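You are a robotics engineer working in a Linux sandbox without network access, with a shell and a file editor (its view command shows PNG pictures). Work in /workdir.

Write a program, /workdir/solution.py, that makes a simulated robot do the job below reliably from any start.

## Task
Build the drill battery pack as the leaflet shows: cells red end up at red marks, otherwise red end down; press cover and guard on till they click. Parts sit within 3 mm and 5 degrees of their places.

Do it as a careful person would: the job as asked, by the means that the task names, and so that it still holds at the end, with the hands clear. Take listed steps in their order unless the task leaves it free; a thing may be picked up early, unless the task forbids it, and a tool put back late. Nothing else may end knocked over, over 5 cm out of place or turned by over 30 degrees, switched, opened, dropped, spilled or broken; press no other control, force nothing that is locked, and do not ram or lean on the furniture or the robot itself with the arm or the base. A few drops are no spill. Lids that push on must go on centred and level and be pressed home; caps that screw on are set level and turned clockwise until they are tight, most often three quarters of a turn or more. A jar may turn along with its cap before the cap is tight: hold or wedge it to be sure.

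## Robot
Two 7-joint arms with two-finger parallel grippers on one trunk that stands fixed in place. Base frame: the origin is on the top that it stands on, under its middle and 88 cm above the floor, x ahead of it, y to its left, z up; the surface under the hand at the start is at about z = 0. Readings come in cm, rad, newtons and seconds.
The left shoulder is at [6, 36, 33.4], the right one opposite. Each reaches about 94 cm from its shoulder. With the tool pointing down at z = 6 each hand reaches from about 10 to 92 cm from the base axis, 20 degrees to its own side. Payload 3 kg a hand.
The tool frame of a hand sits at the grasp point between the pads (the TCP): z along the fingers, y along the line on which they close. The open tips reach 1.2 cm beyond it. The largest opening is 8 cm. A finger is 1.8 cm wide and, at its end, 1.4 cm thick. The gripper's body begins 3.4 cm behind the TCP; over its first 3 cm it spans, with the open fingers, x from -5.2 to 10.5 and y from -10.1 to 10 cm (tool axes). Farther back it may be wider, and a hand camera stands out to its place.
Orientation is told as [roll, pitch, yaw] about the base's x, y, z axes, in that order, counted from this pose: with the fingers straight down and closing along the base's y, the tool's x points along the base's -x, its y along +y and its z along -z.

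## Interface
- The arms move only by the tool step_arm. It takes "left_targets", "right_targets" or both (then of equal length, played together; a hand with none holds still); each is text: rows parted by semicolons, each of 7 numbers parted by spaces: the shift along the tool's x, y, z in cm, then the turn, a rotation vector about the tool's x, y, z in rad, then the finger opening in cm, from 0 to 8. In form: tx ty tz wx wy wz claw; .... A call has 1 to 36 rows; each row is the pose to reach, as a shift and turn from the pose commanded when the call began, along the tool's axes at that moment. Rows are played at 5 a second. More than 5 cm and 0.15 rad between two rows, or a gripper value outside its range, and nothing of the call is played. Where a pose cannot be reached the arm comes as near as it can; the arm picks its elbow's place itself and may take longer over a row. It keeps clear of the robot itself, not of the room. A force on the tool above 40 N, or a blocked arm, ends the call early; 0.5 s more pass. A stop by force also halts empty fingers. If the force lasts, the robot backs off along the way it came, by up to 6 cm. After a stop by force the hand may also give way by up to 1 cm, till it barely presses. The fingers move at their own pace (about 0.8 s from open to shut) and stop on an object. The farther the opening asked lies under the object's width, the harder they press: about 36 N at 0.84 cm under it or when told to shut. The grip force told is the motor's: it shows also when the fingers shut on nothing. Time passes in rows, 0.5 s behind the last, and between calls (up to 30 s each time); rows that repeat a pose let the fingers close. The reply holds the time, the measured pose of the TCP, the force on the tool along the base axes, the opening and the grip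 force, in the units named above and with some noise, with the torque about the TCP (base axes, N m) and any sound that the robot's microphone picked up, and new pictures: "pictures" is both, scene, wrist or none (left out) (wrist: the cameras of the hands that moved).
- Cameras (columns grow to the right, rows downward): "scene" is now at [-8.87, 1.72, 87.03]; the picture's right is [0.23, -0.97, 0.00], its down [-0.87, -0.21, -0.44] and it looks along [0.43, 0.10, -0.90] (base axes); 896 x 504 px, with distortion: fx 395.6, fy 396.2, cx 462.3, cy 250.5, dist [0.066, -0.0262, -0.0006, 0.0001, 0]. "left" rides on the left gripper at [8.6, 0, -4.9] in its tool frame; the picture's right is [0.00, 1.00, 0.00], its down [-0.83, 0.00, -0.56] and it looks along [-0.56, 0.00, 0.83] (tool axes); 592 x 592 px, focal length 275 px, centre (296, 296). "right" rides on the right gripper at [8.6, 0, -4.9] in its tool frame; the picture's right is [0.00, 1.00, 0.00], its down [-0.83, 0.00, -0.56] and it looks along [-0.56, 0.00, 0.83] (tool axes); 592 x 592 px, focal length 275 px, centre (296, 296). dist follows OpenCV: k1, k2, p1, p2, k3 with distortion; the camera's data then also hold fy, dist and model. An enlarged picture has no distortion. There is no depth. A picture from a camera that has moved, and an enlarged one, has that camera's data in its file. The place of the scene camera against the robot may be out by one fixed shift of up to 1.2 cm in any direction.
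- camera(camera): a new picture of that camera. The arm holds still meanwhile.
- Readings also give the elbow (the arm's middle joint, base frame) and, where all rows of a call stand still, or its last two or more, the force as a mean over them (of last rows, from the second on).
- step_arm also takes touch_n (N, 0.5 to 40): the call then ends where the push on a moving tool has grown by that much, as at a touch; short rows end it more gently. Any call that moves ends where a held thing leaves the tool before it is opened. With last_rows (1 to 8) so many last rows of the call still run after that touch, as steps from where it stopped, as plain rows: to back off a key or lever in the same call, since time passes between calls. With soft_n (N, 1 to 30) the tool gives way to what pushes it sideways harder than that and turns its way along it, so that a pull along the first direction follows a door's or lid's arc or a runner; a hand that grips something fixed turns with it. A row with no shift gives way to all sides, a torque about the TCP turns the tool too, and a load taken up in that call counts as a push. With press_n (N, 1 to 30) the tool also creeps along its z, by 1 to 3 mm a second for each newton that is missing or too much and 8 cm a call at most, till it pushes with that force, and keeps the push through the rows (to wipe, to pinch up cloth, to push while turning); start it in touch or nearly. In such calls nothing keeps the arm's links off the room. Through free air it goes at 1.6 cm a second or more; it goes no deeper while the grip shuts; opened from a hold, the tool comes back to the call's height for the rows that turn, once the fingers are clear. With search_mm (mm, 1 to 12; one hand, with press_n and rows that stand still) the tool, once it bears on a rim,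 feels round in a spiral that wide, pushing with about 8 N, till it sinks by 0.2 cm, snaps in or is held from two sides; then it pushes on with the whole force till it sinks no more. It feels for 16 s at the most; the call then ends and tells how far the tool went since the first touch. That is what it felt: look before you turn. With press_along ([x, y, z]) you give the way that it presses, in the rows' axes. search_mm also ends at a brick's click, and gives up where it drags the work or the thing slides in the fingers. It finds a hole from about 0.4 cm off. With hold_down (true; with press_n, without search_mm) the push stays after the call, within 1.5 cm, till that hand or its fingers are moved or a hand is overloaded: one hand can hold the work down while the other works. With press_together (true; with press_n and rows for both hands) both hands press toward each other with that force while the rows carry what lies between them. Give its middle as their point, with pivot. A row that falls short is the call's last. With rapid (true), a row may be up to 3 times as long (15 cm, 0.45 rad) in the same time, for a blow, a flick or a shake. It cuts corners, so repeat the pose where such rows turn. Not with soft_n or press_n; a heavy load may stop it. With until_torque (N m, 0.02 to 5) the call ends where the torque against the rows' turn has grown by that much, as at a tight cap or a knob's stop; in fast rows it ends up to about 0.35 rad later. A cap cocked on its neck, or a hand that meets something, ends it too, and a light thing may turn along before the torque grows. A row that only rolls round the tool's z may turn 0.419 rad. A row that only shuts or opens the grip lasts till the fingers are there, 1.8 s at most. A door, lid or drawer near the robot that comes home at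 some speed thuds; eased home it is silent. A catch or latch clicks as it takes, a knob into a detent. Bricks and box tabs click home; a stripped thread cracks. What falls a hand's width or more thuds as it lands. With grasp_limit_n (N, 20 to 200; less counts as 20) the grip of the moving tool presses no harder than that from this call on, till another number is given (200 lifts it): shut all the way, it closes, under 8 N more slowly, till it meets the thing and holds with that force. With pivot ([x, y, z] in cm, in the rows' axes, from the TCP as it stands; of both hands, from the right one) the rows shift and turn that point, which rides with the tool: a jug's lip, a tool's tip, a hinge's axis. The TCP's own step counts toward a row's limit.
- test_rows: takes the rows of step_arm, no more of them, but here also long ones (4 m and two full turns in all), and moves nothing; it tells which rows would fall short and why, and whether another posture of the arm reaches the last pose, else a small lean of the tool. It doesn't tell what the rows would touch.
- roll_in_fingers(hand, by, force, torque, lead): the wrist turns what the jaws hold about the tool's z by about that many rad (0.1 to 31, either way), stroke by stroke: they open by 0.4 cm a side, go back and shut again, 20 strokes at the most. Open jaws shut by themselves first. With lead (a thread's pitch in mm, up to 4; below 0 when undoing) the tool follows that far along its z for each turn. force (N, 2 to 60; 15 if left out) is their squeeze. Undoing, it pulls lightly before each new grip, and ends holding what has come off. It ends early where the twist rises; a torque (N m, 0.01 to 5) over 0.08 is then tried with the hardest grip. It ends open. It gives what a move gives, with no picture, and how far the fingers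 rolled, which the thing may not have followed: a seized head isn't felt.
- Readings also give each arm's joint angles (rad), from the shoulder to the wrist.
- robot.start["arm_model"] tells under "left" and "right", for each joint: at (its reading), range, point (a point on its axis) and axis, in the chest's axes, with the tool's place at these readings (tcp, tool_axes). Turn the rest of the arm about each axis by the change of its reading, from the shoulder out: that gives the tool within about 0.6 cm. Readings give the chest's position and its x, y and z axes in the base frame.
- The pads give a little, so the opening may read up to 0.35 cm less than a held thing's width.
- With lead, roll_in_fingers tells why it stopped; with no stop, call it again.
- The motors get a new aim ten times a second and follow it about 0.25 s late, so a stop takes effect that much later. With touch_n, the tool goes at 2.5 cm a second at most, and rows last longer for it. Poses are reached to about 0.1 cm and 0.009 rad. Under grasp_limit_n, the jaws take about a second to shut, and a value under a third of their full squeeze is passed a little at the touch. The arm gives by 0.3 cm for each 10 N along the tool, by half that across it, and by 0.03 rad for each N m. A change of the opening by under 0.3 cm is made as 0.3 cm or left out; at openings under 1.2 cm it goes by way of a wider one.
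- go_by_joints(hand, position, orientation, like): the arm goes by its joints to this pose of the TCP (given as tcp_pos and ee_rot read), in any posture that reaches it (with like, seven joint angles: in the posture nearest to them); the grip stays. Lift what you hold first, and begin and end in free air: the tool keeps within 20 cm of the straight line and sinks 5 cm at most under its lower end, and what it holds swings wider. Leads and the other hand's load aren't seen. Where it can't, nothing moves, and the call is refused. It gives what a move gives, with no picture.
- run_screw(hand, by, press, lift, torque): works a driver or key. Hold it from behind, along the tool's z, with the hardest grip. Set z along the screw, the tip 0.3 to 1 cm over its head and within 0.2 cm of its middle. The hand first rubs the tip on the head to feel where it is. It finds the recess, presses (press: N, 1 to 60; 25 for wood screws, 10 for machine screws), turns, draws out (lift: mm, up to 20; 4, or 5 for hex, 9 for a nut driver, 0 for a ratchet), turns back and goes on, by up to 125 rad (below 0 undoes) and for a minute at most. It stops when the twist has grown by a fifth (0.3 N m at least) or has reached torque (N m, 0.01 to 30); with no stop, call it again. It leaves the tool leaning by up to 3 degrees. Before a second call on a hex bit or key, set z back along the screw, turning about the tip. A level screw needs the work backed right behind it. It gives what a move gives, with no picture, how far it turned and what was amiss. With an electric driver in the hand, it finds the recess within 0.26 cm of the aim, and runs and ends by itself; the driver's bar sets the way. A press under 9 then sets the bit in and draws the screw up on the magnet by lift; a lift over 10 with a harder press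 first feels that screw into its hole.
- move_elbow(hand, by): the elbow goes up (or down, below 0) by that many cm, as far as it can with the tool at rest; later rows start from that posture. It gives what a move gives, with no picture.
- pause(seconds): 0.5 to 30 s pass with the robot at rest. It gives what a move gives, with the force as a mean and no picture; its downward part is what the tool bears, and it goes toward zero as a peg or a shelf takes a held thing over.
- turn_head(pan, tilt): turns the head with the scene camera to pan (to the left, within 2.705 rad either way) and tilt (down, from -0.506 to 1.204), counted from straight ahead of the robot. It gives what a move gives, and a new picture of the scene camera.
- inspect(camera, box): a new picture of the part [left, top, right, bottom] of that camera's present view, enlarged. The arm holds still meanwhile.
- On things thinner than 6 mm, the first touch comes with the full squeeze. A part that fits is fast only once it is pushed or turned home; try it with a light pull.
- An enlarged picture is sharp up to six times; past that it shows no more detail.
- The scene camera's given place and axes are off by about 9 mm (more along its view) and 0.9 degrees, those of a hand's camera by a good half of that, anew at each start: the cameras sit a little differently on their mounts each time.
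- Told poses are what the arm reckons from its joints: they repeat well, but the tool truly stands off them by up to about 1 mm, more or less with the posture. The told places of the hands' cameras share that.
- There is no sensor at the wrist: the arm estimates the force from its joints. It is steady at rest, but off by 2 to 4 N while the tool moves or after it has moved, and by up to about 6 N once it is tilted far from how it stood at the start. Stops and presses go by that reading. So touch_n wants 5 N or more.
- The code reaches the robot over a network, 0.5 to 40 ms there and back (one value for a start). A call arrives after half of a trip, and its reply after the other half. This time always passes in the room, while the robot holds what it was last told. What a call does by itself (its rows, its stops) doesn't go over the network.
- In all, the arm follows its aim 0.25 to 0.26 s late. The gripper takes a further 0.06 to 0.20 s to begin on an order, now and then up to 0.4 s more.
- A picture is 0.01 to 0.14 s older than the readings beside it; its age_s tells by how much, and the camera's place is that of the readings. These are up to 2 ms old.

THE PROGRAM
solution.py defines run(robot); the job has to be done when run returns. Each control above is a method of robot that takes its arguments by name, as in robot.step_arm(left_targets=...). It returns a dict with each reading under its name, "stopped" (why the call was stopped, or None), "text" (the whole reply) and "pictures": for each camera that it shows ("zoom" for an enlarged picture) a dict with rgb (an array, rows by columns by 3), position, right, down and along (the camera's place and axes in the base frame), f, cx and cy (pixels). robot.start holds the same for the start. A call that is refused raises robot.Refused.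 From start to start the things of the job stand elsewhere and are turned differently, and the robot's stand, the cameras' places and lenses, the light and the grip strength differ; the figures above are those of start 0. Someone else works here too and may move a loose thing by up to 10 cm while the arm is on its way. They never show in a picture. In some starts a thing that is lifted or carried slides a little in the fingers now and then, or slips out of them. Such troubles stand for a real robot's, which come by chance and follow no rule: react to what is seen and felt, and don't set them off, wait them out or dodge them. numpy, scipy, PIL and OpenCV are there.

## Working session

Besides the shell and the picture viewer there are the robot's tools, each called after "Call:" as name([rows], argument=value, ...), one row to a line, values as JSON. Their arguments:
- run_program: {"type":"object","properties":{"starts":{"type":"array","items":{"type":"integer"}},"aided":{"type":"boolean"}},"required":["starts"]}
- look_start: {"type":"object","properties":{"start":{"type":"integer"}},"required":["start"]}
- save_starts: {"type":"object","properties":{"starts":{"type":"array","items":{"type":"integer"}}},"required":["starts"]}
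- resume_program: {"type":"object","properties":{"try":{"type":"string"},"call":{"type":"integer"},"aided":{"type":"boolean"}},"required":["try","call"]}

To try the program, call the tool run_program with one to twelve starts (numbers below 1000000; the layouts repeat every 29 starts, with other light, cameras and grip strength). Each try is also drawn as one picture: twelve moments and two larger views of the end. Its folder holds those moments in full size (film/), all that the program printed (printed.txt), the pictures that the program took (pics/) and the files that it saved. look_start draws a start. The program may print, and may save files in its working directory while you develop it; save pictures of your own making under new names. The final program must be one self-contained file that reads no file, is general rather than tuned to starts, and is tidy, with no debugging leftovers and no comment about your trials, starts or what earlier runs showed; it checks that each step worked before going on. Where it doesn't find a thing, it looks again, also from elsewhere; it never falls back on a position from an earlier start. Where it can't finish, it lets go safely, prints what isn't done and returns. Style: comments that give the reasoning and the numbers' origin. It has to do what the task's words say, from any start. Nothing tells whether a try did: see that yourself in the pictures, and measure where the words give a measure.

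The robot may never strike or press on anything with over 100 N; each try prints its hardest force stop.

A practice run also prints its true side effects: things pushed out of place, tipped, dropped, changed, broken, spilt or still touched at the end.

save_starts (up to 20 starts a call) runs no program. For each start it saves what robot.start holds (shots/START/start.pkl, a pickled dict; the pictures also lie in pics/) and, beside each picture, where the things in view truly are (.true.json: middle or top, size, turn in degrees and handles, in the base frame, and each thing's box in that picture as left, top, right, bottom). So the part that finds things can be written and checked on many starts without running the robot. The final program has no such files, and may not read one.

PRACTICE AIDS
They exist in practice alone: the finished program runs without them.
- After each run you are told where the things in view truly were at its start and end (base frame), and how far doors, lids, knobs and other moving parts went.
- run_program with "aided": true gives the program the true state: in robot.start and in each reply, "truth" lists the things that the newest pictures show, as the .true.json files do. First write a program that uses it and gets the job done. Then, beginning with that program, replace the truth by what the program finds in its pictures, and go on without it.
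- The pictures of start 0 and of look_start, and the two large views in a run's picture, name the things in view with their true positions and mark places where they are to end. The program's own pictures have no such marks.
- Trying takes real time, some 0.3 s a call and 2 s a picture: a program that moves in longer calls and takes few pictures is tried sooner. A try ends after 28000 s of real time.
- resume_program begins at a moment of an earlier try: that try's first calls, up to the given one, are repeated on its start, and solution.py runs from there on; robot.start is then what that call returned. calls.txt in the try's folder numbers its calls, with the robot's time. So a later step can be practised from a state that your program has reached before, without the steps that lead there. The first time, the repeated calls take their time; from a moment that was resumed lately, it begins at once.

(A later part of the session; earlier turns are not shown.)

```bash
cd /workdir && sed -n 1,340p src/f_job.py
```

```text
# ---------------------------------------------------------------- the job

# Heights of the parts' frames in the finished pack, over the case's top face.
SEATS = {'cell': 0.15, 'plate': 2.3, 'cover': -1.1, 'guard': 6.1}
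# How far over its seat a part is measured in the hand: clear of the pack even if it has slid and tipped.
HOVERS = {'cell': 6, 'plate': 5, 'cover': 11, 'guard': 3}
# A part that stops higher than this over its seat has caught on a rim.
CAUGHT = {'cell': 0.5, 'plate': 0.35, 'cover': 0.9, 'guard': 0.9}
TOUCH = 8                           # N; the force reading wanders by up to 4 N while the tool moves
CLEAR = 16                          # at this height the hand is over all parts, and still under the shoulders

# Where the hands look from: x and y from the case's middle, z, yaw, pitch. Close-ups of the case
# from three sides calibrate the camera; wide views from both long sides of the board show the parts,
# and slanting ones from its two ends show how high the things behind it are.
FIRST_LOOKS = {'left': [(38, 19, 28, 0, 0.4), (38, 5, 34, 0, 0.4), (38, 32, 38, 0, 0.4)],
               'right': [(36, 2, 30, 0, 0.3), (36, -15, 34, 0, 0.3), (36, 20, 34, 0, 0.3)]}
CLOSE_UPS = {'left': [(9, -5, 17, 0, 0.5), (6, -6, 20, -PI / 2, 0), (7, -3, 20, -PI, 0)],
             'right': [(6, -7, 14, 0, 0.6), (3.6, 0.4, 16, PI / 2, 0), (-0.8, 0, 16, PI, 0)]}
WIDE_VIEWS = {'left': [(13, 24, 34, -PI, 0.1), (10, 34, 38, -0.7 * PI, 0.2), (8, 28, 36, 0, 0.4), (1, 27, 46, 0, 0.45)],
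              'right': [(13, 13, 30, PI, 0.1), (11.5, -5, 30, PI, 0), (10, -26, 30, 0.8 * PI, 0), (0, -22, 38, 0, 0.45),
                        (-2, 8, 38, 0, 0.45)]}
TOP_VIEW = (6, 0, 20, 0, 0.6)       # at this pitch the camera looks straight down


class Lost(Trouble):
    """A part is not where it was thought to be."""


class Job:
    def __init__(self, robot):
        self.robot = robot
        self.arms = self.right, self.left = Arm(robot, 'right'), Arm(robot, 'left')
        self.scene, self.red_up = None, {}              # red_up tells each pocket's mark, by (column, row)
        self.avoid = []                                 # grips that went wrong
        self.unclicked = []                             # parts that are in place but have not clicked

    def other(self, arm):
        return self.left if arm is self.right else self.right

    # -- getting about

    def glide(self, arm, *goals, **options):
        arrived = arm.glide(*goals, **options)
        self.check_load(arm)
        return arrived

    def check_load(self, arm):
        if arm.load and arm.opening < arm.hold.width - 0.7:
            part, arm.load = arm.load, None
            raise Lost(f'the {part.kind} slipped out of the {arm.side} hand')

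    def outfit(self, arm):
        """Points on a hand and on its load, which may have slid, in the tool frame."""
        if not arm.load:
            return np.r_[HAND_POINTS, finger_points(arm.grip)]
        load = apply(arm.hold.frame, skin(arm.load.kind, 0.8))
        return np.r_[HAND_POINTS, finger_points(arm.hold.width), load + (0, 0, 1.5)]

    def way_up(self, arm, height):
        """The poses by which a hand gets to a height: up over the parts, away from the bases, and on."""
        low, porch = max(arm.aim[2, 3], CLEAR), arm.porch(arm.aim)
        return at_height(arm.aim, low), at_height(porch, low), at_height(porch, max(low, height))

    def swing_over(self, arm, goal, joints=None):
        """Lifts the hand and swings it above the goal at the lowest clear height; returns whether there is one."""
        other, points = self.other(arm), self.outfit(arm)
        chart = Chart(self.scene, [arm.load, other.load]) if self.scene else None
        beside = cKDTree(apply(other.tool, self.outfit(other)))

        def clear(first, last, needed):
            path = np.linspace(first, last, 3 + int(14 * abs(last - first).max()))
            tools = arm.forward(path)[0]
            swept = apply_all(tools, points)
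            under_way = np.linalg.norm(tools[:, None, :2, 3] - tools[[0, -1], :2, 3], axis=2).min(1) > 12
            return (not (swept[under_way, :, 0] > FAR_SIDE).any()
                    and (not chart or min(chart.room(swept).min(), chart.room(arm.link_points(path)).min() + 3) >= needed)
                    and beside.query(swept.reshape(-1, 3), distance_upper_bound=2)[0].min() > 2)

        refused, low, porch = set(), max(goal[2, 3], CLEAR), arm.porch(goal)
        for needed, height in product((4, 2), (CLEAR, 22, 30, 40)):
            way, end = self.way_up(arm, height), at_height(porch, max(low, height))
            rising = length(way[-1] - arm.aim) > 0.3
            first, last = arm.posture(way[-1], arm.joints) if rising else arm.joints, arm.posture(end, joints)
            if first is None or last is None or height in refused or not clear(first, last, needed):
                continue
            if rising and not arm.can_glide(*way):
                continue
            arm.parked = False
            if rising and not self.glide(arm, *way, pace=4):
                raise Trouble(f'the {arm.side} hand was stopped on its way up')
            if not clear(arm.joints, last, needed):     # the arm has chosen another posture than was foreseen
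                continue
            arrived = arm.swing(end, last)
            self.check_load(arm)
            if arrived and length(porch - goal) > 0.3:
                arrived = self.glide(arm, at_height(porch, low), at_height(goal, low))
            if arrived:
                return True
            if arrived is not None:
                raise (Lost if arm.reply['stopped'] else Trouble)(f'the {arm.side} hand did not get where it was sent')
            refused.add(height)
        return False

    def slant_up(self, arm):
        """Rises aslant, in the clearest direction, where the robot's own body bars the way straight up."""
        if not self.scene or arm.can_glide(*self.way_up(arm, 30)):
            return
        chart, points = Chart(self.scene, [arm.load]), self.outfit(arm)
        ends = [shift(*6 * way[:2, 0], rise) @ arm.aim for rise in (8, 3) for way in spun(np.eye(4), 8)]
        rooms = [chart.room(apply_all(np.linspace(arm.aim, end, 9)[1:], points), 0).min() for end in ends]
        for room, end in sorted(zip(rooms, ends), key=lambda pair: -pair[0]):
            if room and arm.can_glide(end, at_height(end, max(30, end[2, 3]))):
                self.glide(arm, end, pace=1, touch_n=TOUCH)
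                return

    def travel(self, arm, goal, joints=None):
        """Brings the hand above the goal. Where one swing would go too wide, it does its turning close to the robot."""
        hub = 34, 0.45 * arm.pivots[0, 1], 38
        stops = [(pose(hub, arm.aim[:3, :3]), arm.joints), (pose(hub, goal[:3, :3]), joints), (pose(hub, DOWN), None)]
        while not self.swing_over(arm, goal, joints):
            if not stops:                               # a straight line always stays narrow, so the next try starts better
                self.slant_up(arm)
                self.glide(arm, *self.way_up(arm, 30), pose(hub, arm.aim[:3, :3]))
                arm.raise_elbow()
                raise Trouble(f'the {arm.side} hand has no clear way')
            self.swing_over(arm, *stops.pop(0))

    def park(self, arm):
        """Takes an arm high up and out to its own side."""
        if not arm.parked:
            self.travel(arm, tool_pose((28, 1.55 * arm.pivots[0, 1], 48)))
            arm.parked = True

    # -- looking

    def visit(self, arm, spot, origin, lift=0):
        """Goes to a looking place; returns whether it could."""
        x, y, z, yaw, pitch = spot
        self.park(self.other(arm))
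        try:
            self.travel(arm, tool_pose((origin[0] + x, origin[1] + y, z + lift), yaw, pitch))
        except Trouble:
            return False
        return True

    def calibrate(self, arm, lift):
        """Finds the case, and from it the camera's mount and white balance. Returns the wide views taken.

        The close-ups give the mount's place. Its roll shows best in the wide views, which lie far apart.
        """
        for spot in FIRST_LOOKS[arm.side]:
            if arm.case is None and self.visit(arm, spot, (0, 0), lift):
                first = arm.look()
                arm.case = find_case(first, (spot[0] - 6, spot[1]), 30)
        if arm.case is None:
            raise Trouble('the case is nowhere to be seen')
        sightings, misses = [], []

        def sight(view):
            rough = find_case(view, arm.case[:2, 3], 10)
            if rough is not None:
                seen, share = fit_part([view], 'case', rough, [1, 1, 1, 0.1, 0.1, 0.1], (0.5, 0.25, 0.12, 0.08))
                if share > 0.7:
                    sightings.append((view, inverse(view.frame) @ seen))
                    arm.case, miss = calibrate(arm.camera, sightings)
                    misses.append(miss)
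            return view

        sight(first)
        close = [sight(arm.look(apply(arm.case, block((-9, 9), (-5, 5), (0, 0), 20))))
                 for spot in CLOSE_UPS[arm.side] if self.visit(arm, spot, arm.case[:2, 3], lift)]
        wide = [first] + [sight(view) for view in self.look_around(arm, lift)]
        if len(close) < 2 or len(sightings) < 4 or misses[-1] > 0.12:
            raise Trouble(f'the {arm.side} camera could not be calibrated')
        colours = mark_colours(close, arm.case)
        self.red_up = {pocket: green < 0.6 * red for pocket, (red, green, _) in colours.items()}
        white = np.median([colour for pocket, colour in colours.items() if not self.red_up[pocket]], axis=0)
        arm.camera.balance = np.float32(white.mean() / white)
        return wide

    def look_around(self, arm, lift):
        return [arm.look() for spot in WIDE_VIEWS[arm.side] if self.visit(arm, spot, arm.case[:2, 3], lift)]

    def survey(self, lift):
        """The first look at everything. The start pictures count too."""
        for arm in self.arms:
            arm.case, arm.camera = None, Camera()
        views = [arm.view(self.robot.start['pictures'][arm.side]) for arm in self.arms
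                 if length(arm.tool[:3, 3] - self.robot.start[arm.side + '_tcp_pos']) < 0.01]
        for arm in self.arms:                           # straight back, away from the machines
            if arm.aim[0, 3] > 40:
                arm.glide(shift(x=38 - arm.aim[0, 3]) @ arm.aim, pace=4)
        for arm in (self.left, self.right):
            views += self.calibrate(arm, lift)
        self.scene = Scene(self.right.case)
        self.find_parts(views, [])

    def find_parts(self, views, known):
        """Finds the loose parts anew, other than the known ones; returns whether none is missing."""
        scene = self.scene
        scene.parts = list(known)
        for kind, count in COUNTS.items():
            scene.find(views, kind, count - sum(part.kind == kind for part in [*scene.packed.values(), *known]))
        scene.carve(views)
        return len(scene.parts) + len(scene.packed) == sum(COUNTS.values())

    def check_cells(self):
        """Sees from above which pockets are filled rightly, and returns the cells that are upside down."""
        arm, wrong = self.right, []
        if not self.visit(arm, TOP_VIEW, arm.case[:2, 3]):
            raise Trouble('the case cannot be looked into')
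        views = [arm.look(apply(arm.case, block((-9, 9), (-5, 5), (0, 3), 20)))]
        for pocket, red_up in self.red_up.items():
            seat = self.seats(pocket)[0]
            upright = shift(*seat[:3, 3])
            # Each end shows its colour in a ring between its contact and its rim. Blur takes up to half of the thin green one.
            green, red = (shown(views, apply(upright, ring((radius + CELL_R) / 2, CELL_HALF)), colour) > 0.3
                          for radius, colour in zip(CONTACT_R, ('green', 'red')))
            contact = apply(upright, ring(0.25, CELL_HALF))
            if (red or green) and shown(views, contact, 'grey') - shown(views, contact, 'dark') < 0.5:
                continue                                # a dropped cell lies across the pocket and hides it
            self.scene.packed.pop(pocket, None)
            if red if red_up else green:
                self.scene.packed[pocket] = Part('cell', seat)
            elif red or green:
                wrong.append(Part('cell', seat @ turn(x=PI)))
        return wrong

    def look_again(self, failures):
        """A new survey, from a little higher each time. The second arm joins in if a part is missing or trouble lasts."""
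        wrong = [] if 'plate' in self.scene.packed else self.check_cells()
        views = []
        for arm in self.arms:
            views += self.look_around(arm, 2 * (failures - 1))
            if self.find_parts(views, wrong) and failures < 2:
                break

    def find_held(self, viewer, holder):
        """Measures where the holder's part sits in its fingers, for it may have slid and tipped.

        Returns whether the part could be made out.
        """
        kind, tool, held = holder.load.kind, holder.tool, holder.hold.frame
        points = apply(tool @ held, skin(kind, 0.8))
        view = viewer.look(np.r_[points + 1, points - (1, 1, 2)])
        reaches, axes = (0.6, 0.3, 0.15, 0.08), tool[:3, :3]
        if kind == 'guard':
            # It is too small to show how far it has tipped, so it only passes if it has not moved.
            # From so near, glare and shade may spoil its colour, so it may pass by its edges alone.
            best = max((fit_part([view], kind, tool @ held, [0.15, 0.05, 0.15, 0.005, 0.01, 0.005], reaches[1:], axes, coloured=coloured)
                        for coloured in (True, False)), key=lambda each: each[1])
            found = best[1] > (0.8 if viewer is holder else 0.5)        # from the other hand, a finger hides one side
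        else:
            # Pads that hold it well leave it free only to move along their faces. Mostly it has not moved at all.
            fits = [fit_part([view], kind, tool @ held, [0.5, 0.08, 0.5, 0.01, 0.2, 0.01], reaches[first:], axes) for first in (2, 0)]
            best = fits[int(fits[1][1] > fits[0][1] + 0.02)]
            for sag, across, pivot, along in product((0, 0.15, -0.15), (0, 0.7, -0.7), (0, 0.25, -0.25), (0, 0.7, 1.4)):
                if best[1] < 0.75:
                    guess = tool @ turn(x=sag, y=pivot) @ shift(across, 0, along) @ held
                    fit = fit_part([view], kind, guess, [0.5, 0.3, 0.5, 0.1, 0.2, 0.03], reaches, axes)
                    best = max(best, fit, key=lambda each: each[1])
            found = best[1] > 0.5
        if found:
            holder.hold = holder.hold._replace(frame=inverse(tool) @ best[0])
        return found

    # -- taking and leaving

    def reach(self, part, stand):
        """Looks at a part from just above, in case it has been moved, and brings the fingers down beside it.

        Returns the hold that they will have.
        """
        arm, hold = stand.arm, stand.hold
        self.park(self.other(arm))
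        self.travel(arm, shift(z=6) @ stand.tool, stand.joints)
        arm.grip = hold.opening
        if not arm.glide(shift(z=6) @ stand.tool, hold=1):
            raise Trouble(f'the {arm.side} hand did not get above the {part.kind}')
        view = arm.look()
        frame, share = self.scene.refit(view, part)
        if share < 0.5 or length(frame[:3, 3] - part.frame[:3, 3]) > 1.5:
            raise Lost(f'the {part.kind} is not where it was')
        exact = frame @ inverse(part.frame) @ stand.tool
        back = (stand.tool - exact)[:3, 3]              # where room is tight, the pads may be up to 0.4 off instead
        part.frame = frame
        self.scene.carve([view])
        chart = Chart(self.scene)
        for slack in np.linspace(0, back * min(1, 0.4 / max(length(back), 0.01)), 4):
            stand = best_stand(arm, hold, [shift(*slack) @ exact @ hold.frame], arm.grip, chart)
            if stand.arm:
                break
        if not stand.arm or not arm.can_glide(shift(z=5) @ stand.tool, stand.tool):
            raise Trouble(f'there is no room to take the {part.kind} this way')
        if not arm.glide(shift(z=5) @ stand.tool, stand.tool, pace=1, hold=1, touch_n=TOUCH):
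            raise Lost(f'the {arm.side} hand touched something on its way to the {part.kind}')
        x, _, z = between(stand.tool, exact)[:3]        # along y the fingers bring it to the middle
        return hold._replace(frame=shift(x, 0, z) @ hold.frame)

    def shove(self, part, stand, move):
        """Pushes a part aside, slowly so that it does not roll on."""
        arm = stand.arm
        self.avoid.append((arm.side, stand.tool))
        self.reach(part, stand)
        start, way = arm.aim, unit(move)
        arm.glide(shift(*move + way * RUN_UP) @ start, pace=0.25, hold=1, touch_n=TOUCH)
        part.frame = shift(*way * max((arm.tool - start)[:3, 3] @ way - RUN_UP, 0)) @ part.frame
        if not arm.glide(shift(*-way) @ arm.aim, shift(*-way) @ shift(z=6) @ arm.aim, pace=1):
            raise Lost(f'the {arm.side} hand did not get clear of the {part.kind}')
        self.avoid.pop()

    def grasp(self, arm, part, hold):
        arm.set_grip(0)
        over = 0.2                                      # the pads give, so the opening reads low rather than high
        if part.kind == 'guard' and hold.gap >= LOOSE:  # it may stay askew, up to its diagonal, and slip square later
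            hold, over = hold._replace(width=2 * min(GUARD_HALF)), 1.6
        elif part.kind == 'guard' and abs(arm.opening - hold.width) > 0.22:
            # Its sides differ by only 0.4, so the fingers tell better than a picture which they have.
            hold = hold._replace(frame=hold.frame @ turn(z=PI / 2), width=2 * sum(GUARD_HALF) - hold.width)
        if not -0.4 < arm.opening - hold.width < over:
            arm.set_grip(hold.opening)
            raise Lost(f'the {arm.side} hand did not get hold of the {part.kind}')
        arm.load, arm.hold, arm.first_hold = part, hold, hold

    def draw_out(self, arm):
        """Takes the load out sideways where it cannot go straight up."""
        raised = shift(z=BOARD_TOP + 0.3) @ arm.aim
        move = sidestep(raised, arm.hold, arm.load.kind, Chart(self.scene, [arm.load]))
        if move.any() and not self.glide(arm, raised, shift(*move) @ raised, pace=0.5, touch_n=TOUCH):
            raise Trouble(f'the {arm.load.kind} touched something on its way out')

    def let_go(self, arm, retreat, gap):
        part, arm.load = arm.load, None
        part.frame = arm.tool @ arm.hold.frame
        arm.set_grip(max(arm.hold.width, arm.opening) + gap)
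        if not arm.glide(retreat, pace=2):
            raise Lost(f'the {arm.side} hand did not get clear of the {part.kind}')
```

```bash
cd /workdir && sed -n 340,650p src/f_job.py
```

```text
    def hand_over(self, giver):
        """Passes a part to the other hand, which takes it by its free end."""
        taker, part = self.other(giver), giver.load
        for give, take in meetings(giver, taker, Chart(self.scene, [part]))[:8]:
            try:
                self.park(taker)
                self.travel(giver, give.tool, give.joints)
                self.travel(taker, take.tool @ shift(z=-7), take.joints)
                break
            except Lost:
                raise
            except Trouble:
                continue
        else:
            raise Trouble('the hands cannot meet')
        taker.grip = take.hold.opening
        if not (self.glide(giver, give.tool) and taker.glide(take.tool @ shift(z=-5), hold=1)):
            raise Trouble('the hands did not meet')
        planned = give.tool @ giver.hold.frame
        if not self.find_held(taker, giver):
            taker.glide(take.tool @ shift(z=-7))
            raise Trouble(f'the {part.kind} cannot be made out in the {giver.side} hand')
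        tool = giver.tool @ giver.hold.frame @ inverse(planned) @ take.tool
        try:
            if not taker.glide(tool @ shift(z=-3), tool, pace=0.6, hold=1, touch_n=TOUCH):
                raise Trouble('the taking hand touched something')
            self.grasp(taker, part, take.hold)
        except Trouble:
            taker.glide(tool @ shift(z=-7))
            raise
        self.let_go(giver, giver.aim @ shift(z=-7), WIDE)
        self.park(giver)

    def stand_for(self, arm, goals):
        """The best stand for setting the load down at one of the goals."""
        # The last 0.3 cm are left to touch, so fingertips that come a little low are no obstacle.
        stand = best_stand(arm, arm.hold, shift(z=0.3) @ np.array(goals), arm.hold.width + NARROW / 2, Chart(self.scene, [arm.load]))
        if not stand.arm:
            raise Trouble(f'the {arm.side} hand has no room to set the {arm.load.kind} down')
        return stand._replace(tool=shift(z=-0.3) @ stand.tool)

    def hover(self, arm, above):
        if not self.glide(arm, at_height(above, max(arm.aim[2, 3], above[2, 3])), above):
            raise Trouble(f'the {arm.side} hand did not get the {arm.load.kind} above its place')

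    def bring_above(self, arm, goals):
        """Carries the load over the best of the goals and returns the tool's pose for setting it exactly there."""
        kind, trim = arm.load.kind, arm.case @ inverse(self.scene.case)     # each arm has its own small errors of place
        self.park(self.other(arm))
        stand = self.stand_for(arm, goals)
        self.travel(arm, shift(z=HOVERS[kind]) @ stand.tool, stand.joints)
        for _ in range(3):                              # a part that hangs loosely tips again when it is righted
            self.hover(arm, shift(z=HOVERS[kind]) @ trim @ stand.tool)
            if not self.find_held(arm, arm):
                raise Trouble(f'the {kind} cannot be made out in the {arm.side} hand')
            last, stand = stand, self.stand_for(arm, [stand.tool @ stand.hold.frame])
            if length(between(last.tool, stand.tool) * (1, 1, 1, 8, 8, 8)) < 0.6:
                return trim @ stand.tool
        raise Trouble(f'the {kind} does not stay put in the {arm.side} hand')

    def lower(self, arm, tool):
        """Lowers the load to a pose of the tool, or until it touches; returns how far above it stopped."""
        self.glide(arm, at_height(tool, arm.aim[2, 3] - 0.5), shift(z=-0.15) @ tool, pace=0.45, touch_n=TOUCH)
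        return arm.tool[2, 3] - tool[2, 3]

    def set_aside(self, arm, goals):
        """Sets the load down on bare wood, by touch."""
        part = arm.load
        self.park(self.other(arm))
        try:
            stand = self.stand_for(arm, goals)
        except Trouble:                                 # it has slid into an awkward hold, and the wood will right it
            arm.hold = arm.first_hold
            stand = self.stand_for(arm, goals)
        self.travel(arm, shift(z=5) @ stand.tool, stand.joints)
        self.hover(arm, shift(z=5) @ stand.tool)
        if self.lower(arm, stand.tool) > 2.5:           # more than any slide accounts for
            raise Lost(f'the {part.kind} met something before it was down')
        self.let_go(arm, shift(z=5) @ arm.aim, WIDE)
        part.frame = stand.tool @ arm.hold.frame
        if part.kind == 'guard' and part.frame[2, 2] > 0:
            spot = part.frame[:2, 3]
            part.frame = shift(*spot, BOARD_TOP * self.scene.inside(BOARD, spot)) @ turn(z=heading(part.frame))

    def seats(self, step):
        """The poses of a part that finish a step."""
        case = self.scene.case
        if step in self.red_up:
            column, row = step
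            return spun(case @ shift(column * PITCH, row * ROW, SEATS['cell']) @ turn(x=0 if self.red_up[step] else PI), 4)
        if step == 'guard':
            return spun(case @ shift(TOWER_X, 0, SEATS[step]), 2)
        return [case @ shift(z=SEATS[step])]

    def fit_in(self, arm, step):
        """Lowers the load into its seat by touch, feeling for the way in where it catches."""
        part, clicks = arm.load, arm.clicks
        for _ in range(3):
            tool = self.bring_above(arm, self.seats(step))
            if self.lower(arm, tool) > CAUGHT[part.kind]:
                arm.push(10, 3, search_mm=3)
                self.check_load(arm)
            if arm.tool[2, 3] - tool[2, 3] < CAUGHT[part.kind]:
                break
        else:
            raise Trouble(f'the {part.kind} does not go in')
        fast = step in ('cover', 'guard') and self.press_home(arm, clicks)
        self.let_go(arm, at_height(arm.aim, max(CLEAR, arm.aim[2, 3] + 6)), NARROW)
        if part.kind != 'cell' and not fast:            # the cells are looked at together
            self.confirm(arm, part)
        self.scene.parts.remove(part)
        self.scene.packed[step] = Part(part.kind, self.seats(step)[0])
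        if step in ('cover', 'guard') and not fast:
            self.unclicked.append(step)
            self.press_on_top(step)

    def press_home(self, arm, clicks):
        """Presses harder and harder until there is one more click than so many; returns whether there is."""
        for force in (20, 30, 30):
            if arm.clicks == clicks:
                arm.push(force, 8)
        if arm.clicks == clicks:                        # 30 N is the most to be asked for; each further mm adds 3 N
            arm.glide(shift(z=-0.25) @ arm.aim, pace=0.05, hold=3)
        arm.push(3, 8)                                  # else the hand would spring down when it lets go
        return arm.clicks > clicks

    def press_on_top(self, kind):
        """Presses a part home with shut fingertips, which cannot slide along it as a grip can."""
        x, top = (-1, COVER_TOP) if kind == 'cover' else (0, GUARD_TOP)     # beside the cover's chimney
        spot = self.scene.packed[kind].frame @ tool_pose((x, 0, top + TIP + 3))
        chart = Chart(self.scene)
        stand = min((best_stand(arm, Hold(np.eye(4), 0, 0, 0), spun(spot, 4), 0, chart) for arm in self.arms),
                    key=lambda each: each.cost)
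        if not stand.arm:
            raise Trouble(f'no hand can press on the {kind}')
        arm, clicks = stand.arm, stand.arm.clicks
        self.park(self.other(arm))
        self.travel(arm, stand.tool, stand.joints)
        arm.set_grip(0)
        fast = arm.glide(stand.tool) and self.lower(arm, shift(z=-3) @ stand.tool) < 1.5 and self.press_home(arm, clicks)
        arm.glide(shift(z=3) @ stand.tool)
        if not fast:
            raise Trouble(f'the {kind} does not click')
        self.unclicked.remove(kind)

    def confirm(self, arm, part):
        """Looks whether a part that has been let go sits at its place, rather than on a pin or a rim."""
        seat, view = arm.case @ inverse(self.scene.case) @ self.seats(part.kind)[0], arm.look()
        frame, share = seat, 0.0
        for rise, lean in ((0, 0), (1, 0), (0.5, 0.07), (0.5, -0.07), (2, 0)):
            if share < 0.7:
                fit = fit_part([view], part.kind, seat @ shift(z=rise) @ turn(y=lean), [0.3, 0.3, 0.3, 0.05, 0.05, 0.05],
                               (0.6, 0.3, 0.15, 0.1))
                frame, share = max((frame, share), fit, key=lambda each: each[1])
        if share < 0.5 and shown([view], apply(seat, probes(part.kind, -0.3)), SHAPES[part.kind][0][5]) < 0.3:
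            raise Lost(f'the {part.kind} is not on the pack')
        if share > 0.6 and length(between(seat, frame) * (1, 1, 1, 5, 5, 5)) > CAUGHT[part.kind] + 0.15:
            part.frame = frame
            raise Trouble(f'the {part.kind} sits askew')

    # -- the steps

    def fetch(self, route):
        """Takes a route's part into the hand that is to set it down, and returns that arm."""
        _, part, pick, place = route
        self.avoid.append((pick.arm.side, pick.tool))
        self.grasp(pick.arm, part, self.reach(part, pick))
        self.draw_out(pick.arm)
        if place.arm is not pick.arm:
            self.hand_over(pick.arm)
        self.avoid.pop()
        return place.arm

    def plan(self, scene, parts, step, limit=WORST_COST):
        """The best route for a step, or None; and the free spots, if it first leads to one of those.

        Only the guard is easier to take for such a detour, as any grip will do for it then.
        """
        direct = best_route(self.arms, scene, parts, self.seats(step), self.avoid, limit)
        limit = (direct.cost if direct else limit) - DETOUR_COST
        if limit > 0 and (step == 'guard' or not direct):
            spots = free_spots(self.arms, scene, parts[0])
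            aside = best_route(self.arms, scene, parts, spots, self.avoid, limit, exact=False)
            if aside:
                return aside._replace(cost=aside.cost + DETOUR_COST), spots
        return direct, None

    def plan_shove(self, parts, step):
        """The shove that opens the best route for a step, or None."""
        best, limit = None, WORST_COST
        for part in parts:
            frame = part.frame
            for stand, move in shoves(self.arms, self.scene, part, self.avoid):
                part.frame = shift(*move) @ frame
                route, _ = self.plan(self.scene, [part], step, limit - stand.cost)
                part.frame = frame
                if route:
                    best, limit = (part, stand, move), stand.cost + route.cost
        return best

    def move_out(self, part, spots, limit=WORST_COST):
        """Takes a part to one of the spots, if that costs less than the limit."""
        route = best_route(self.arms, self.scene, [part], spots, self.avoid, limit, exact=False)
        if route:
            self.set_aside(self.fetch(route), spots)

    def free_tucked(self):
        """Moves out what lies under something, for the hand needs the room over the empty case to draw it back."""
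        chart = Chart(self.scene, self.scene.parts)
        for part in self.scene.parts:
            points = apply(part.frame, skin(part.kind, 0.8))
            if headroom(points, points[:, 2].max() + 2, chart) < 3 and not self.scene.inside(JIG, part.frame[:3, 3]):
                self.move_out(part, free_spots(self.arms, self.scene, part, anyhow=True))

    def free_guard(self):
        """Moves the guard to an open spot beforehand, if the covered pack would stand in the hand's way."""
        for guard in [part for part in self.scene.parts if part.kind == 'guard']:
            later = copy(self.scene)
            later.packed = {**later.packed, 'cover': Part('cover', self.seats('cover')[0])}
            spots = free_spots(self.arms, later, guard)
            later.parts = [guard]
            route, _ = self.plan(later, [guard], 'guard')
            self.move_out(guard, spots, (route.cost if route else WORST_COST) - DETOUR_COST - 1)    # it has to gain something

    def do(self, step):
        """Puts one part into the pack. One that lies awkwardly is first shoved aside or set down better."""
        kind = 'cell' if step in self.red_up else step
        for _ in range(5):
            parts = [part for part in self.scene.parts if part.kind == kind]
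            if not parts:
                raise Lost(f'there is no {kind} to be seen')
            parts = [part for part in parts if self.scene.inside(JIG, part.frame[:3, 3], -1)] or parts  # those are in the way
            route, spots = self.plan(self.scene, parts, step)
            shove = not route and self.plan_shove(parts, step)      # the last resort, for the part may turn instead of moving
            if shove:
                self.shove(*shove)
            elif not route:
                raise Lost(f'no hand can take the {kind}')
            elif spots:
                self.set_aside(self.fetch(route), spots)
            else:
                return self.fit_in(self.fetch(route), step)
        raise Trouble(f'the {kind} cannot be brought to the pack')

    def steps_left(self):
        """The leaflet's steps that are not done: back row, front row, plate, cover, guard."""
        back = int(np.sign(self.scene.case[0, 1]))      # the row that is farther from the robot
        steps = [(column, row) for row in (back, -back) for column in range(-2, 3)] + ['plate', 'cover', 'guard']
        return [step for step in steps if step not in self.scene.packed]

    def build(self):
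        """Works through the steps. After a trouble, what is held is put down and what is lost is looked for."""
        failures, lost = 0, False
        for _ in range(60):                             # the 13 steps, with plenty of repeats
            try:
                if not self.scene:
                    self.survey(2 * failures)
                for arm in self.arms:
                    if arm.load:
                        self.set_aside(arm, free_spots(self.arms, self.scene, arm.load, anyhow=True))
                if lost:
                    self.look_again(failures)
                    lost = False
                if not self.scene.packed and failures < 4:
                    self.free_tucked()
                if self.steps_left()[0] == 'plate':
                    if self.check_cells() or self.steps_left()[0] != 'plate':
                        raise Lost('a cell is not in its pocket as marked')
                    if failures < 4:
                        self.free_guard()
                self.do(self.steps_left()[0])
                failures = 0
            except (Trouble, self.robot.Refused) as trouble:
                failures, lost = failures + 1, bool(self.scene) and (lost or isinstance(trouble, Lost))
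                print(f'Trouble: {trouble}.')
            if failures == 8 or self.scene and not self.steps_left():
                break

    def withdraw(self, arm):
        """Leaves the hand empty and clear. A part that is still held goes down on whatever is under it."""
        try:
            if arm.load:
                start = arm.aim
                self.lower(arm, at_height(start, TIP))
                self.let_go(arm, start, WIDE)
            self.park(arm)
        except (Trouble, self.robot.Refused) as trouble:
            print(f'Trouble: {trouble}.')

    def report(self):
        if not self.scene:
            return 'Not done: the whole pack.'
        left = self.steps_left()
        cells = sum(step in self.red_up for step in left)
        missing = ([f'{cells} of the cells'] * (cells > 0) + [f'the {step}' for step in left[cells:]]
                   + [f"the {kind}'s click" for kind in self.unclicked])
        return f"Not done: {', '.join(missing)}." if missing else 'The pack is built.'


def run(robot):
    job = Job(robot)
    job.build()
    for arm in job.arms:
        job.withdraw(arm)
    print(job.report())
```

```bash
cd /workdir && cat src/c_scene.py
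```

```text
# ---------------------------------------------------------------- finding the parts

CORNER, EXTENT = np.array([4.0, -46.0]), np.array([70.0, 116.0])    # the stretch of bench that the arms work on
FAR_SIDE = 54                       # behind this x stand tall machines with levers, so swings stay short of it
COUNTS = {'cover': 1, 'plate': 1, 'guard': 1, 'cell': 10}
VOXEL = 0.3                         # fine enough to tell two cells apart that touch
HOLLOW = 1.25                       # rim over middle in brightness: 1 on the guard's closed side, 1.5 and more on its open one
# The turns with which a part can rest flat, each as well as its flipped twin.
RESTS = {'cell': [(0, 0, 0), (PI / 2, 0, 0)], 'guard': [(0, 0, 0), (PI / 2, 0, 0), (0, PI / 2, 0)],
         'plate': [(0, 0, 0)], 'cover': [(0, 0, 0)]}
RESTING = [0.5, 0.5, 0.03, 0.004, 0.004, 0.15]      # the spread of a fit in which a part may only slide and turn on its ground


class Part:
    def __init__(self, kind, frame):
        self.kind, self.frame = kind, frame

    @property
    def upright(self):
        return abs(self.frame[2, 2]) > 0.97


def probes(kind, grow):
    """A few rings of points round a part's main body, this far outside its walls."""
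    _, half, radius, low, high, _ = SHAPES[kind][0]
    heights = np.linspace(low + 0.2 * (high - low), high - 0.1, 2 if high - low < 2 else 3)
    return np.concatenate([rounded_box((0, 0), np.add(half, grow), max(radius + grow, 0), z, '', 0.6 * half[1])[0]
                           for z in heights])


def middle(kind):
    """The middle of a part's main body, in its frame."""
    return shift(z=np.mean(SHAPES[kind][0][3:5]))


def find_lumps(masks, size):
    """The spots up to 9 over the bench at which the views' masks agree on a thing of this half size, and how well.

    A part is a small lump of its colour. Larger things of that colour fill its surroundings too.
    """
    shape = tuple(int(n) for n in EXTENT / VOXEL)
    sums = np.zeros((*shape, int(9 / VOXEL), 2), np.float32)
    for view, mask in masks.items():
        image = np.dstack([mask * view.open_part(), view.open_part()])
        for level in range(sums.shape[2]):
            sums[:, :, level] += view.to_grid(image, CORNER, VOXEL, shape, level * VOXEL)
    volume = sums[..., 0] / np.maximum(sums[..., 1], 2)     # one view alone proves nothing
    lumps = (ndimage.uniform_filter(volume, (int(1.4 * size[1] / VOXEL),) * 2 + (5,))
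             - 0.8 * ndimage.uniform_filter(volume, int((2 * size[0] + 2.4) / VOXEL)))
    return np.argwhere(lumps > 0.3) * VOXEL + (*CORNER, 0), lumps[lumps > 0.3]


def contrast(masks, bodies, width):
    """For a batch of convex point sets, how much more of the views' masks lies this far inside their silhouettes than outside."""
    ways, total = np.array([way[:2, 0] for way in spun(np.eye(4), 12)]).T, 0
    for view, mask in masks.items():
        spots = view.project(bodies)
        corners = np.take_along_axis(spots, (spots @ ways).argmax(1)[..., None], 1)
        outline = np.concatenate([corners, (corners + np.roll(corners, 1, 1)) / 2], 1)
        out = unit(outline - outline.mean(1, keepdims=True)) * width * view.focal / length(view.frame[:3, 3] - bodies[0, 0])
        total += (sample(mask, outline - out) - 0.7 * sample(mask, outline + out)).mean(1)
    return total


def shown(views, points, colour):
    """The share of these points that have the colour, in the views that hold them."""
    values = [sample(view.layer(colour), view.project(points))[view.shows(view.project(points))] for view in views]
    return np.concatenate(values + [[0]]).mean()


def ring(radius, z):
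    return rounded_box((0, 0), (radius, radius), radius, z, '')[0]


def flipped(kind, frame):
    return frame @ middle(kind) @ turn(x=PI) @ inverse(middle(kind))


def redness(views, frame):
    """How red the end of a cell looks that its z points to."""
    return shown(views, apply(frame, ring(0.85, CELL_HALF - 0.3)), 'red')


def hollowness(views, frame):
    """How much brighter than its middle the rim of the guard's underside looks, or None if no view shows that side."""
    rim, within = (apply(frame, rounded_box((0, 0), np.subtract(GUARD_HALF, inset), 0.1, 0, '')[0]) for inset in (0.15, 0.6))
    ratios = [np.median(view.colours(view.project(rim))[:, 0]) / np.median(view.colours(view.project(within))[:, 0] + 1)
              for view in views if unit(view.frame[:3, 3] - frame[:3, 3]) @ frame[:3, 2] < -0.35]
    return np.median(ratios) if ratios else None


def right_way(views, kind, frame):
    """A pose or its flipped twin, as the pictures tell: a cell's z points to its red end, the guard's to its closed side."""
    upper, lower = sorted((frame, flipped(kind, frame)), key=lambda each: -each[2, 2])
    if kind == 'cell':                                  # of a standing cell only the upper end is sure to show
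        return upper if redness(views, upper) > (0.4 if upper[2, 2] > 0.7 else redness(views, lower)) else lower
    if kind == 'guard':
        return max((upper, lower), key=lambda each: hollowness(views, each) or HOLLOW)
    return upper


def bare_wood(view, on_board, bench, board):
    """Where a picture shows the bench or the board, given their hues.

    Shade, glare and warm sunlight only scale a hue: the bench's by 0.75 to 2.1. Paper stays under 0.7.
    """
    hue = view.hue()

    def like(reference, low, high):
        scale = hue @ reference / (reference @ reference)
        return (scale > low) & (scale < high) & (np.linalg.norm(hue - scale[..., None] * reference, axis=2) < 0.06)

    return like(bench, 0.72, 2.1) | on_board & like(board, 0.7, 1.22)


class Scene:
    """What is known of the bench: the case, the loose parts, and a height map of all other things."""

    GRAIN = 0.15
    LEVELS = np.r_[0.25:10:0.25, 10:18.1:1]             # close together where the hand passes

    def __init__(self, case):
        self.case, self.parts = case, []
        self.packed = {}                                # the parts that are in the pack, by step
        self.shape = tuple(int(n) for n in EXTENT / self.GRAIN)
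        self.places = CORNER + self.GRAIN * np.indices(self.shape).transpose(1, 2, 0)
        self.free = np.tile(self.inside(BOARD, self.places), (len(self.LEVELS), 1, 1))    # the board holds only the job
        self.hues, self.others = None, None

    def inside(self, fitting, places, margin=0.0):
        (x0, x1), (y0, y1), _ = fitting
        x, y = np.moveaxis((np.asarray(places)[..., :2] - self.case[:2, 3]) @ self.case[:2, :2], -1, 0)
        return (x > x0 - margin) & (x < x1 + margin) & (y > y0 - margin) & (y < y1 + margin)

    def floor(self, part):
        """The height under which a part's outline is hidden: cells stand in the tray's pockets."""
        return TRAY[2] + 0.4 if part.kind == 'cell' and part.upright and self.inside(TRAY, part.frame[:3, 3]) else -9

    def guess_pose(self, masks, kind, place, rest):
        """A rough pose for a part near a place, by a random search that narrows round by round.

        It rests flat in the given way, or with no rest given, anyhow and at any height.
        """
        random, prism, count = np.random.default_rng(0), SHAPES[kind][0], 200 if rest else 1000
        size, body = prism[1][0], apply(inverse(middle(kind)), hull_points(prism, np.eye(4))[::3])
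        turns = spins((0, 0, 1), random.uniform(-PI, PI, count)) * Rotation.from_rotvec(np.resize(rest or RESTS[kind], (count, 3)))
        places = place + random.normal(size=(count, 3)) * 0.3 * size
        frames = np.tile(np.eye(4), (count, 1, 1))
        # Standing or leaning, a cell may be down in a pocket.
        grounds = [BOARD] + [CASE] * bool(rest) + [TRAY] * bool(rest and (kind != 'cell' or any(rest)))
        for noise in (0.6, 0.45, 0.3, 0.2, 0.15, 0.1):
            jolts = random.normal(size=(2, count, 3)) * noise
            turns = Rotation.from_rotvec(jolts[0] / size * (not rest, not rest, 1)) * turns
            frames[:, :3, :3], frames[:, :3, 3] = turns.as_matrix(), places + jolts[1]
            bodies = apply_all(frames, body)
            gaps = (bodies[..., 2] - np.max([ground[2] * self.inside(ground, bodies, -0.3) for ground in grounds], 0)).min(1)
            frames[:, 2, 3] -= gaps if rest else np.minimum(gaps, 0)
            scores = contrast(masks, apply_all(frames, body), noise + 0.1)
            scores[np.linalg.norm(frames[:, :2, 3] - place[:2], axis=1) > 0.6 * size + 1] = 0   # that would be a neighbour
            best = np.resize(np.argsort(-scores)[:count // 15], count)
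            turns, places = turns[best], frames[best, :3, 3]
        return frames[best[0]] @ inverse(middle(kind))

    def settle(self, masks, kind, place):
        """Fits a part near a place. Returns the pose and the share of its outline that was found.

        A guess may be turned by a half or a quarter. Resting flat is preferred to leaning.
        """
        masks = {view: mask for view, mask in masks.items() if view.shows(view.project(place))}
        views, best = list(masks), (None, -1)
        for rest in RESTS[kind] + [None]:
            if best[1] > (0.7 if rest else 0.78):
                continue
            needed = best[1] + 0.1 * (not rest)
            guess = right_way(views, kind, self.guess_pose(masks, kind, place, rest))
            for start in [guess] if kind == 'cell' else [guess, guess @ turn(z=PI / 2 if kind == 'guard' else PI)]:
                frame, share = fit_part(views, kind, start, RESTING if rest else [0.8] * 3 + [0.3] * 3,
                                        (0.7, 0.5, 0.35, 0.2, 0.12), floor=self.floor(Part(kind, start)))
                if share > max(needed, best[1]):
                    best = frame, share
        # Some corner of a larger thing may well match the outline in two views, but not in more.
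        return right_way(views, kind, best[0]) if kind == 'guard' else best[0], best[1] - 0.2 * (len(views) < 3)

    def refit(self, view, part):
        """Fits a known part to one close view; what rests flat keeps its height."""
        flat = abs(part.frame[2, :3]).max() > 0.9998 or part.kind == 'cell' and abs(part.frame[2, 2]) < 0.02
        spread = RESTING if flat else [0.4, 0.4, 0.12, 0.04, 0.04, 0.1]
        best = part.frame, 0.0
        for x, y in ((0, 0), (0.8, 0), (-0.8, 0), (0, 0.8), (0, -0.8)):     # a fit only draws in from 0.6
            if best[1] < 0.7:
                fit = fit_part([view], part.kind, shift(x, y) @ part.frame, spread, (0.6, 0.3, 0.15, 0.1), floor=self.floor(part))
                best = max(best, fit, key=lambda each: each[1])
        return best

    def find(self, views, kind, count):
        """Adds up to count parts of this kind that the views show, the surest first."""
        if count <= 0:
            return
        _, size, _, _, _, colour = SHAPES[kind][0]
        marks = apply(self.case, block((-7, 7), (-1.1, 1.1), (0, 0), 20))       # their red and white are no cell's
        masks = {view: np.where(view.region(marks), view.layer('green'), view.layer(colour)) if kind == 'cell' else view.layer(colour)
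                 for view in views}
        places, lumps = find_lumps(masks, size)

        def explain(frame):
            body = skin(kind, 0.8)
            lumps[(abs(apply(inverse(frame), places) - (body.max(0) + body.min(0)) / 2) < np.ptp(body, axis=0) / 2 + 0.6).all(-1)] = 0

        known, fits = [part.frame for part in [*self.parts, *self.packed.values()] if part.kind == kind], []
        for frame in known:
            explain(frame)
        for _ in range(count + 12):
            if not lumps.any() or sum(share > 0.7 for _, share in fits) == count:
                break
            place = places[lumps.argmax()]
            lumps[np.linalg.norm((places - place) * (1, 1, 0.5), axis=-1) < size[1] + 0.3] = 0
            if kind == 'cell' and shown(views, place + probes(kind, 0) - (0, 0, 1.5), 'green') < 0.02:
                continue
            frame, share = self.settle(masks, kind, place)
            if kind == 'cell' and not (redness(views, frame) > 0.3 if frame[2, 2] > -0.7 else
                                       shown(views, apply(frame, ring(0.4, -CELL_HALF)), 'grey') > 0.4):
                continue                                # it shows neither its red end nor the contact on the other
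            # Wrong guesses score about 0.3 and right ones 0.8, or less where something hides them.
            if share > (0.45 if kind == 'cell' else 0.6) and all(length(frame[:3, 3] - other[:3, 3]) > 1.9 for other in known):
                fits.append((frame, share))
                known.append(frame)
                explain(frame)
        self.parts += [Part(kind, frame) for frame, _ in sorted(fits, key=lambda fit: -fit[1])[:count]]

    def carve(self, views):
        """Marks as free all the air that a camera has looked through, onto bare wood or a known part."""
        board = apply(at_height(self.case, BOARD_TOP), block(*BOARD[:2], (0, 0), 1))
        around = apply(at_height(self.case, 0), block(*np.add(BOARD[:2], (-6, 6)), (0, 0), 1))
        if self.hues is None:                           # most of the board, and of the strip round it, is bare
            self.hues = [np.median(np.concatenate([sample(view.hue(), view.project(spots))[view.shows(view.project(spots))]
                                                   for view in views]), axis=0)
                         for spots in (around[~self.inside(BOARD, around, 1)], board[~self.inside(TRAY, board)])]
        for view in views:
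            clear = bare_wood(view, view.region(board) > 0, *self.hues)
            for part in self.parts:
                for prism in SHAPES[part.kind]:
                    clear |= (view.region(hull_points(prism, part.frame)) > 0) & (view.layer(prism[5]) > 0.3)
            # The majority decides: specks and seams are no things, and blurred edges are no wood.
            clear = cv2.medianBlur(np.uint8(clear), 5) * np.uint8(view.open_part())
            for z, free in zip(self.LEVELS, self.free):
                free |= view.to_grid(clear, CORNER, self.GRAIN, self.shape, z) > 0
        tops = np.r_[0, self.LEVELS[:0:-1]]             # by the highest level that is filled, counted from above
        heights = np.where(self.free.all(0), 0, tops[np.argmin(self.free[::-1], axis=0)])
        # What fills the top level counts as high as the shoulders. If it is 6 broad and at the back, it is a tall machine.
        broad = cv2.morphologyEx(np.uint8(~self.free[-1]), cv2.MORPH_OPEN, np.ones((41, 41)))
        heights = np.where(self.free[-1], heights, np.where(broad * self.places[..., 0] > FAR_SIDE - 3, 99, 33))
        # Needles are no things either. What is left grows by one more grain, as blur lets each view carve a little too much.
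        self.others = cv2.dilate(cv2.erode(np.float32(heights), np.ones((5, 5))), np.ones((7, 7)))


@lru_cache(maxsize=None)
def skin(kind, gap):
    """Points all over a part's faces, about gap apart."""
    rings = []
    for x, half, radius, low, high, _ in SHAPES[kind]:
        walls = [(0, z) for z in np.linspace(low, high, int((high - low) / gap) + 2)]
        for inset, z in walls + list(product(np.arange(0, min(half), gap), (low, high))):
            rings.append(rounded_box((x, 0), np.subtract(half, inset), max(radius - inset, 0), z, '', gap)[0])
    return np.concatenate(rings)


def finger_points(opening):
    """Points on the pads and on the links that slant outward behind them, in the tool frame."""
    slant = block((-1, 1), (1.4, 1.4), (-3.4, -0.5), 0.7)
    slant[:, 1] -= 0.55 * (slant[:, 2] + 0.5)
    one = np.r_[block((-0.9, 0.9), (0, 1.4), (-0.9, TIP), 0.7), slant] + (0, opening / 2, 0)
    return np.r_[one, one * (1, -1, 1)]


# The rest of the hand, measured in the other hand's pictures and by touch: the body's underside
# and walls, the box on its back, the camera on its bracket, and the flange.
HAND_POINTS = np.concatenate(
    [block((-1.9, 1.9), (-10.1, 10.1), (-3.4, -3.4), 0.8)]
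    + [block((x, x), (-10.1, 10.1), (z, z), 1.0) for half, z in ((2.4, -5), (3.2, -8), (3.2, -10)) for x in (-half, half)]
    + [block((-5.2, -2), (-1.6, 1.6), (-4.4, -4.4), 0.8), block((-5.2, -5.2), (-1.6, 1.6), (-8, -4.4), 0.8),
       apply(pose(CAMERA_PLACE, CAMERA_AXES), block((-1.05, 1.05), (-1.05, 1.05), (-2.9, -0.7), 0.8)),
       block((3, 8), (0, 0), (-6, -6))]
    + [rounded_box((0, 0), (r, r), r, z, '', 1.5)[0] for r, z in ((4.5, -10.3), (8, -12.5), (8, -15))])


class Chart:
    """The heights of everything on the bench, widened by a few margins.

    Nothing counts as open underneath, so a pose that is clear can be reached straight from above.
    """

    MARGINS = (0.15, 0.3, 0.6, 1.2, 2.1)

    def __init__(self, scene, lifted=()):
        self.grain, heights = scene.GRAIN, scene.others.copy()
        for fitting in (BOARD, TRAY, JIG):
            heights = np.maximum(heights, np.float32(fitting[2] * scene.inside(fitting, scene.places)))
        self.shape = heights.shape
        for part in [Part('case', scene.case), *scene.packed.values(), *(part for part in scene.parts if part not in lifted)]:
            points = apply(part.frame, skin(part.kind, 0.1))
            np.maximum.at(heights.reshape(-1), self.index(points), np.float32(points[:, 2]))
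        self.layers = []
        for more in np.diff(self.MARGINS, prepend=0):
            size = 2 * int(round(more / self.grain)) + 1
            heights = cv2.dilate(heights, cv2.getStructuringElement(cv2.MORPH_ELLIPSE, (size, size)))
            self.layers.append(heights.reshape(-1))

    def index(self, points):
        cells = np.int32((points[..., :2] - CORNER) / self.grain + 0.5)
        return np.clip(cells[..., 0], 0, self.shape[0] - 1) * self.shape[1] + np.clip(cells[..., 1], 0, self.shape[1] - 1)

    def room(self, points, headroom=0.8):
        """How many of the margins each set of points keeps: sideways, and times headroom upward."""
        index = self.index(points)
        return sum((points[..., 2] - layer[index]).min(-1) > 0.1 + headroom * margin
                   for layer, margin in zip(self.layers, self.MARGINS))
```

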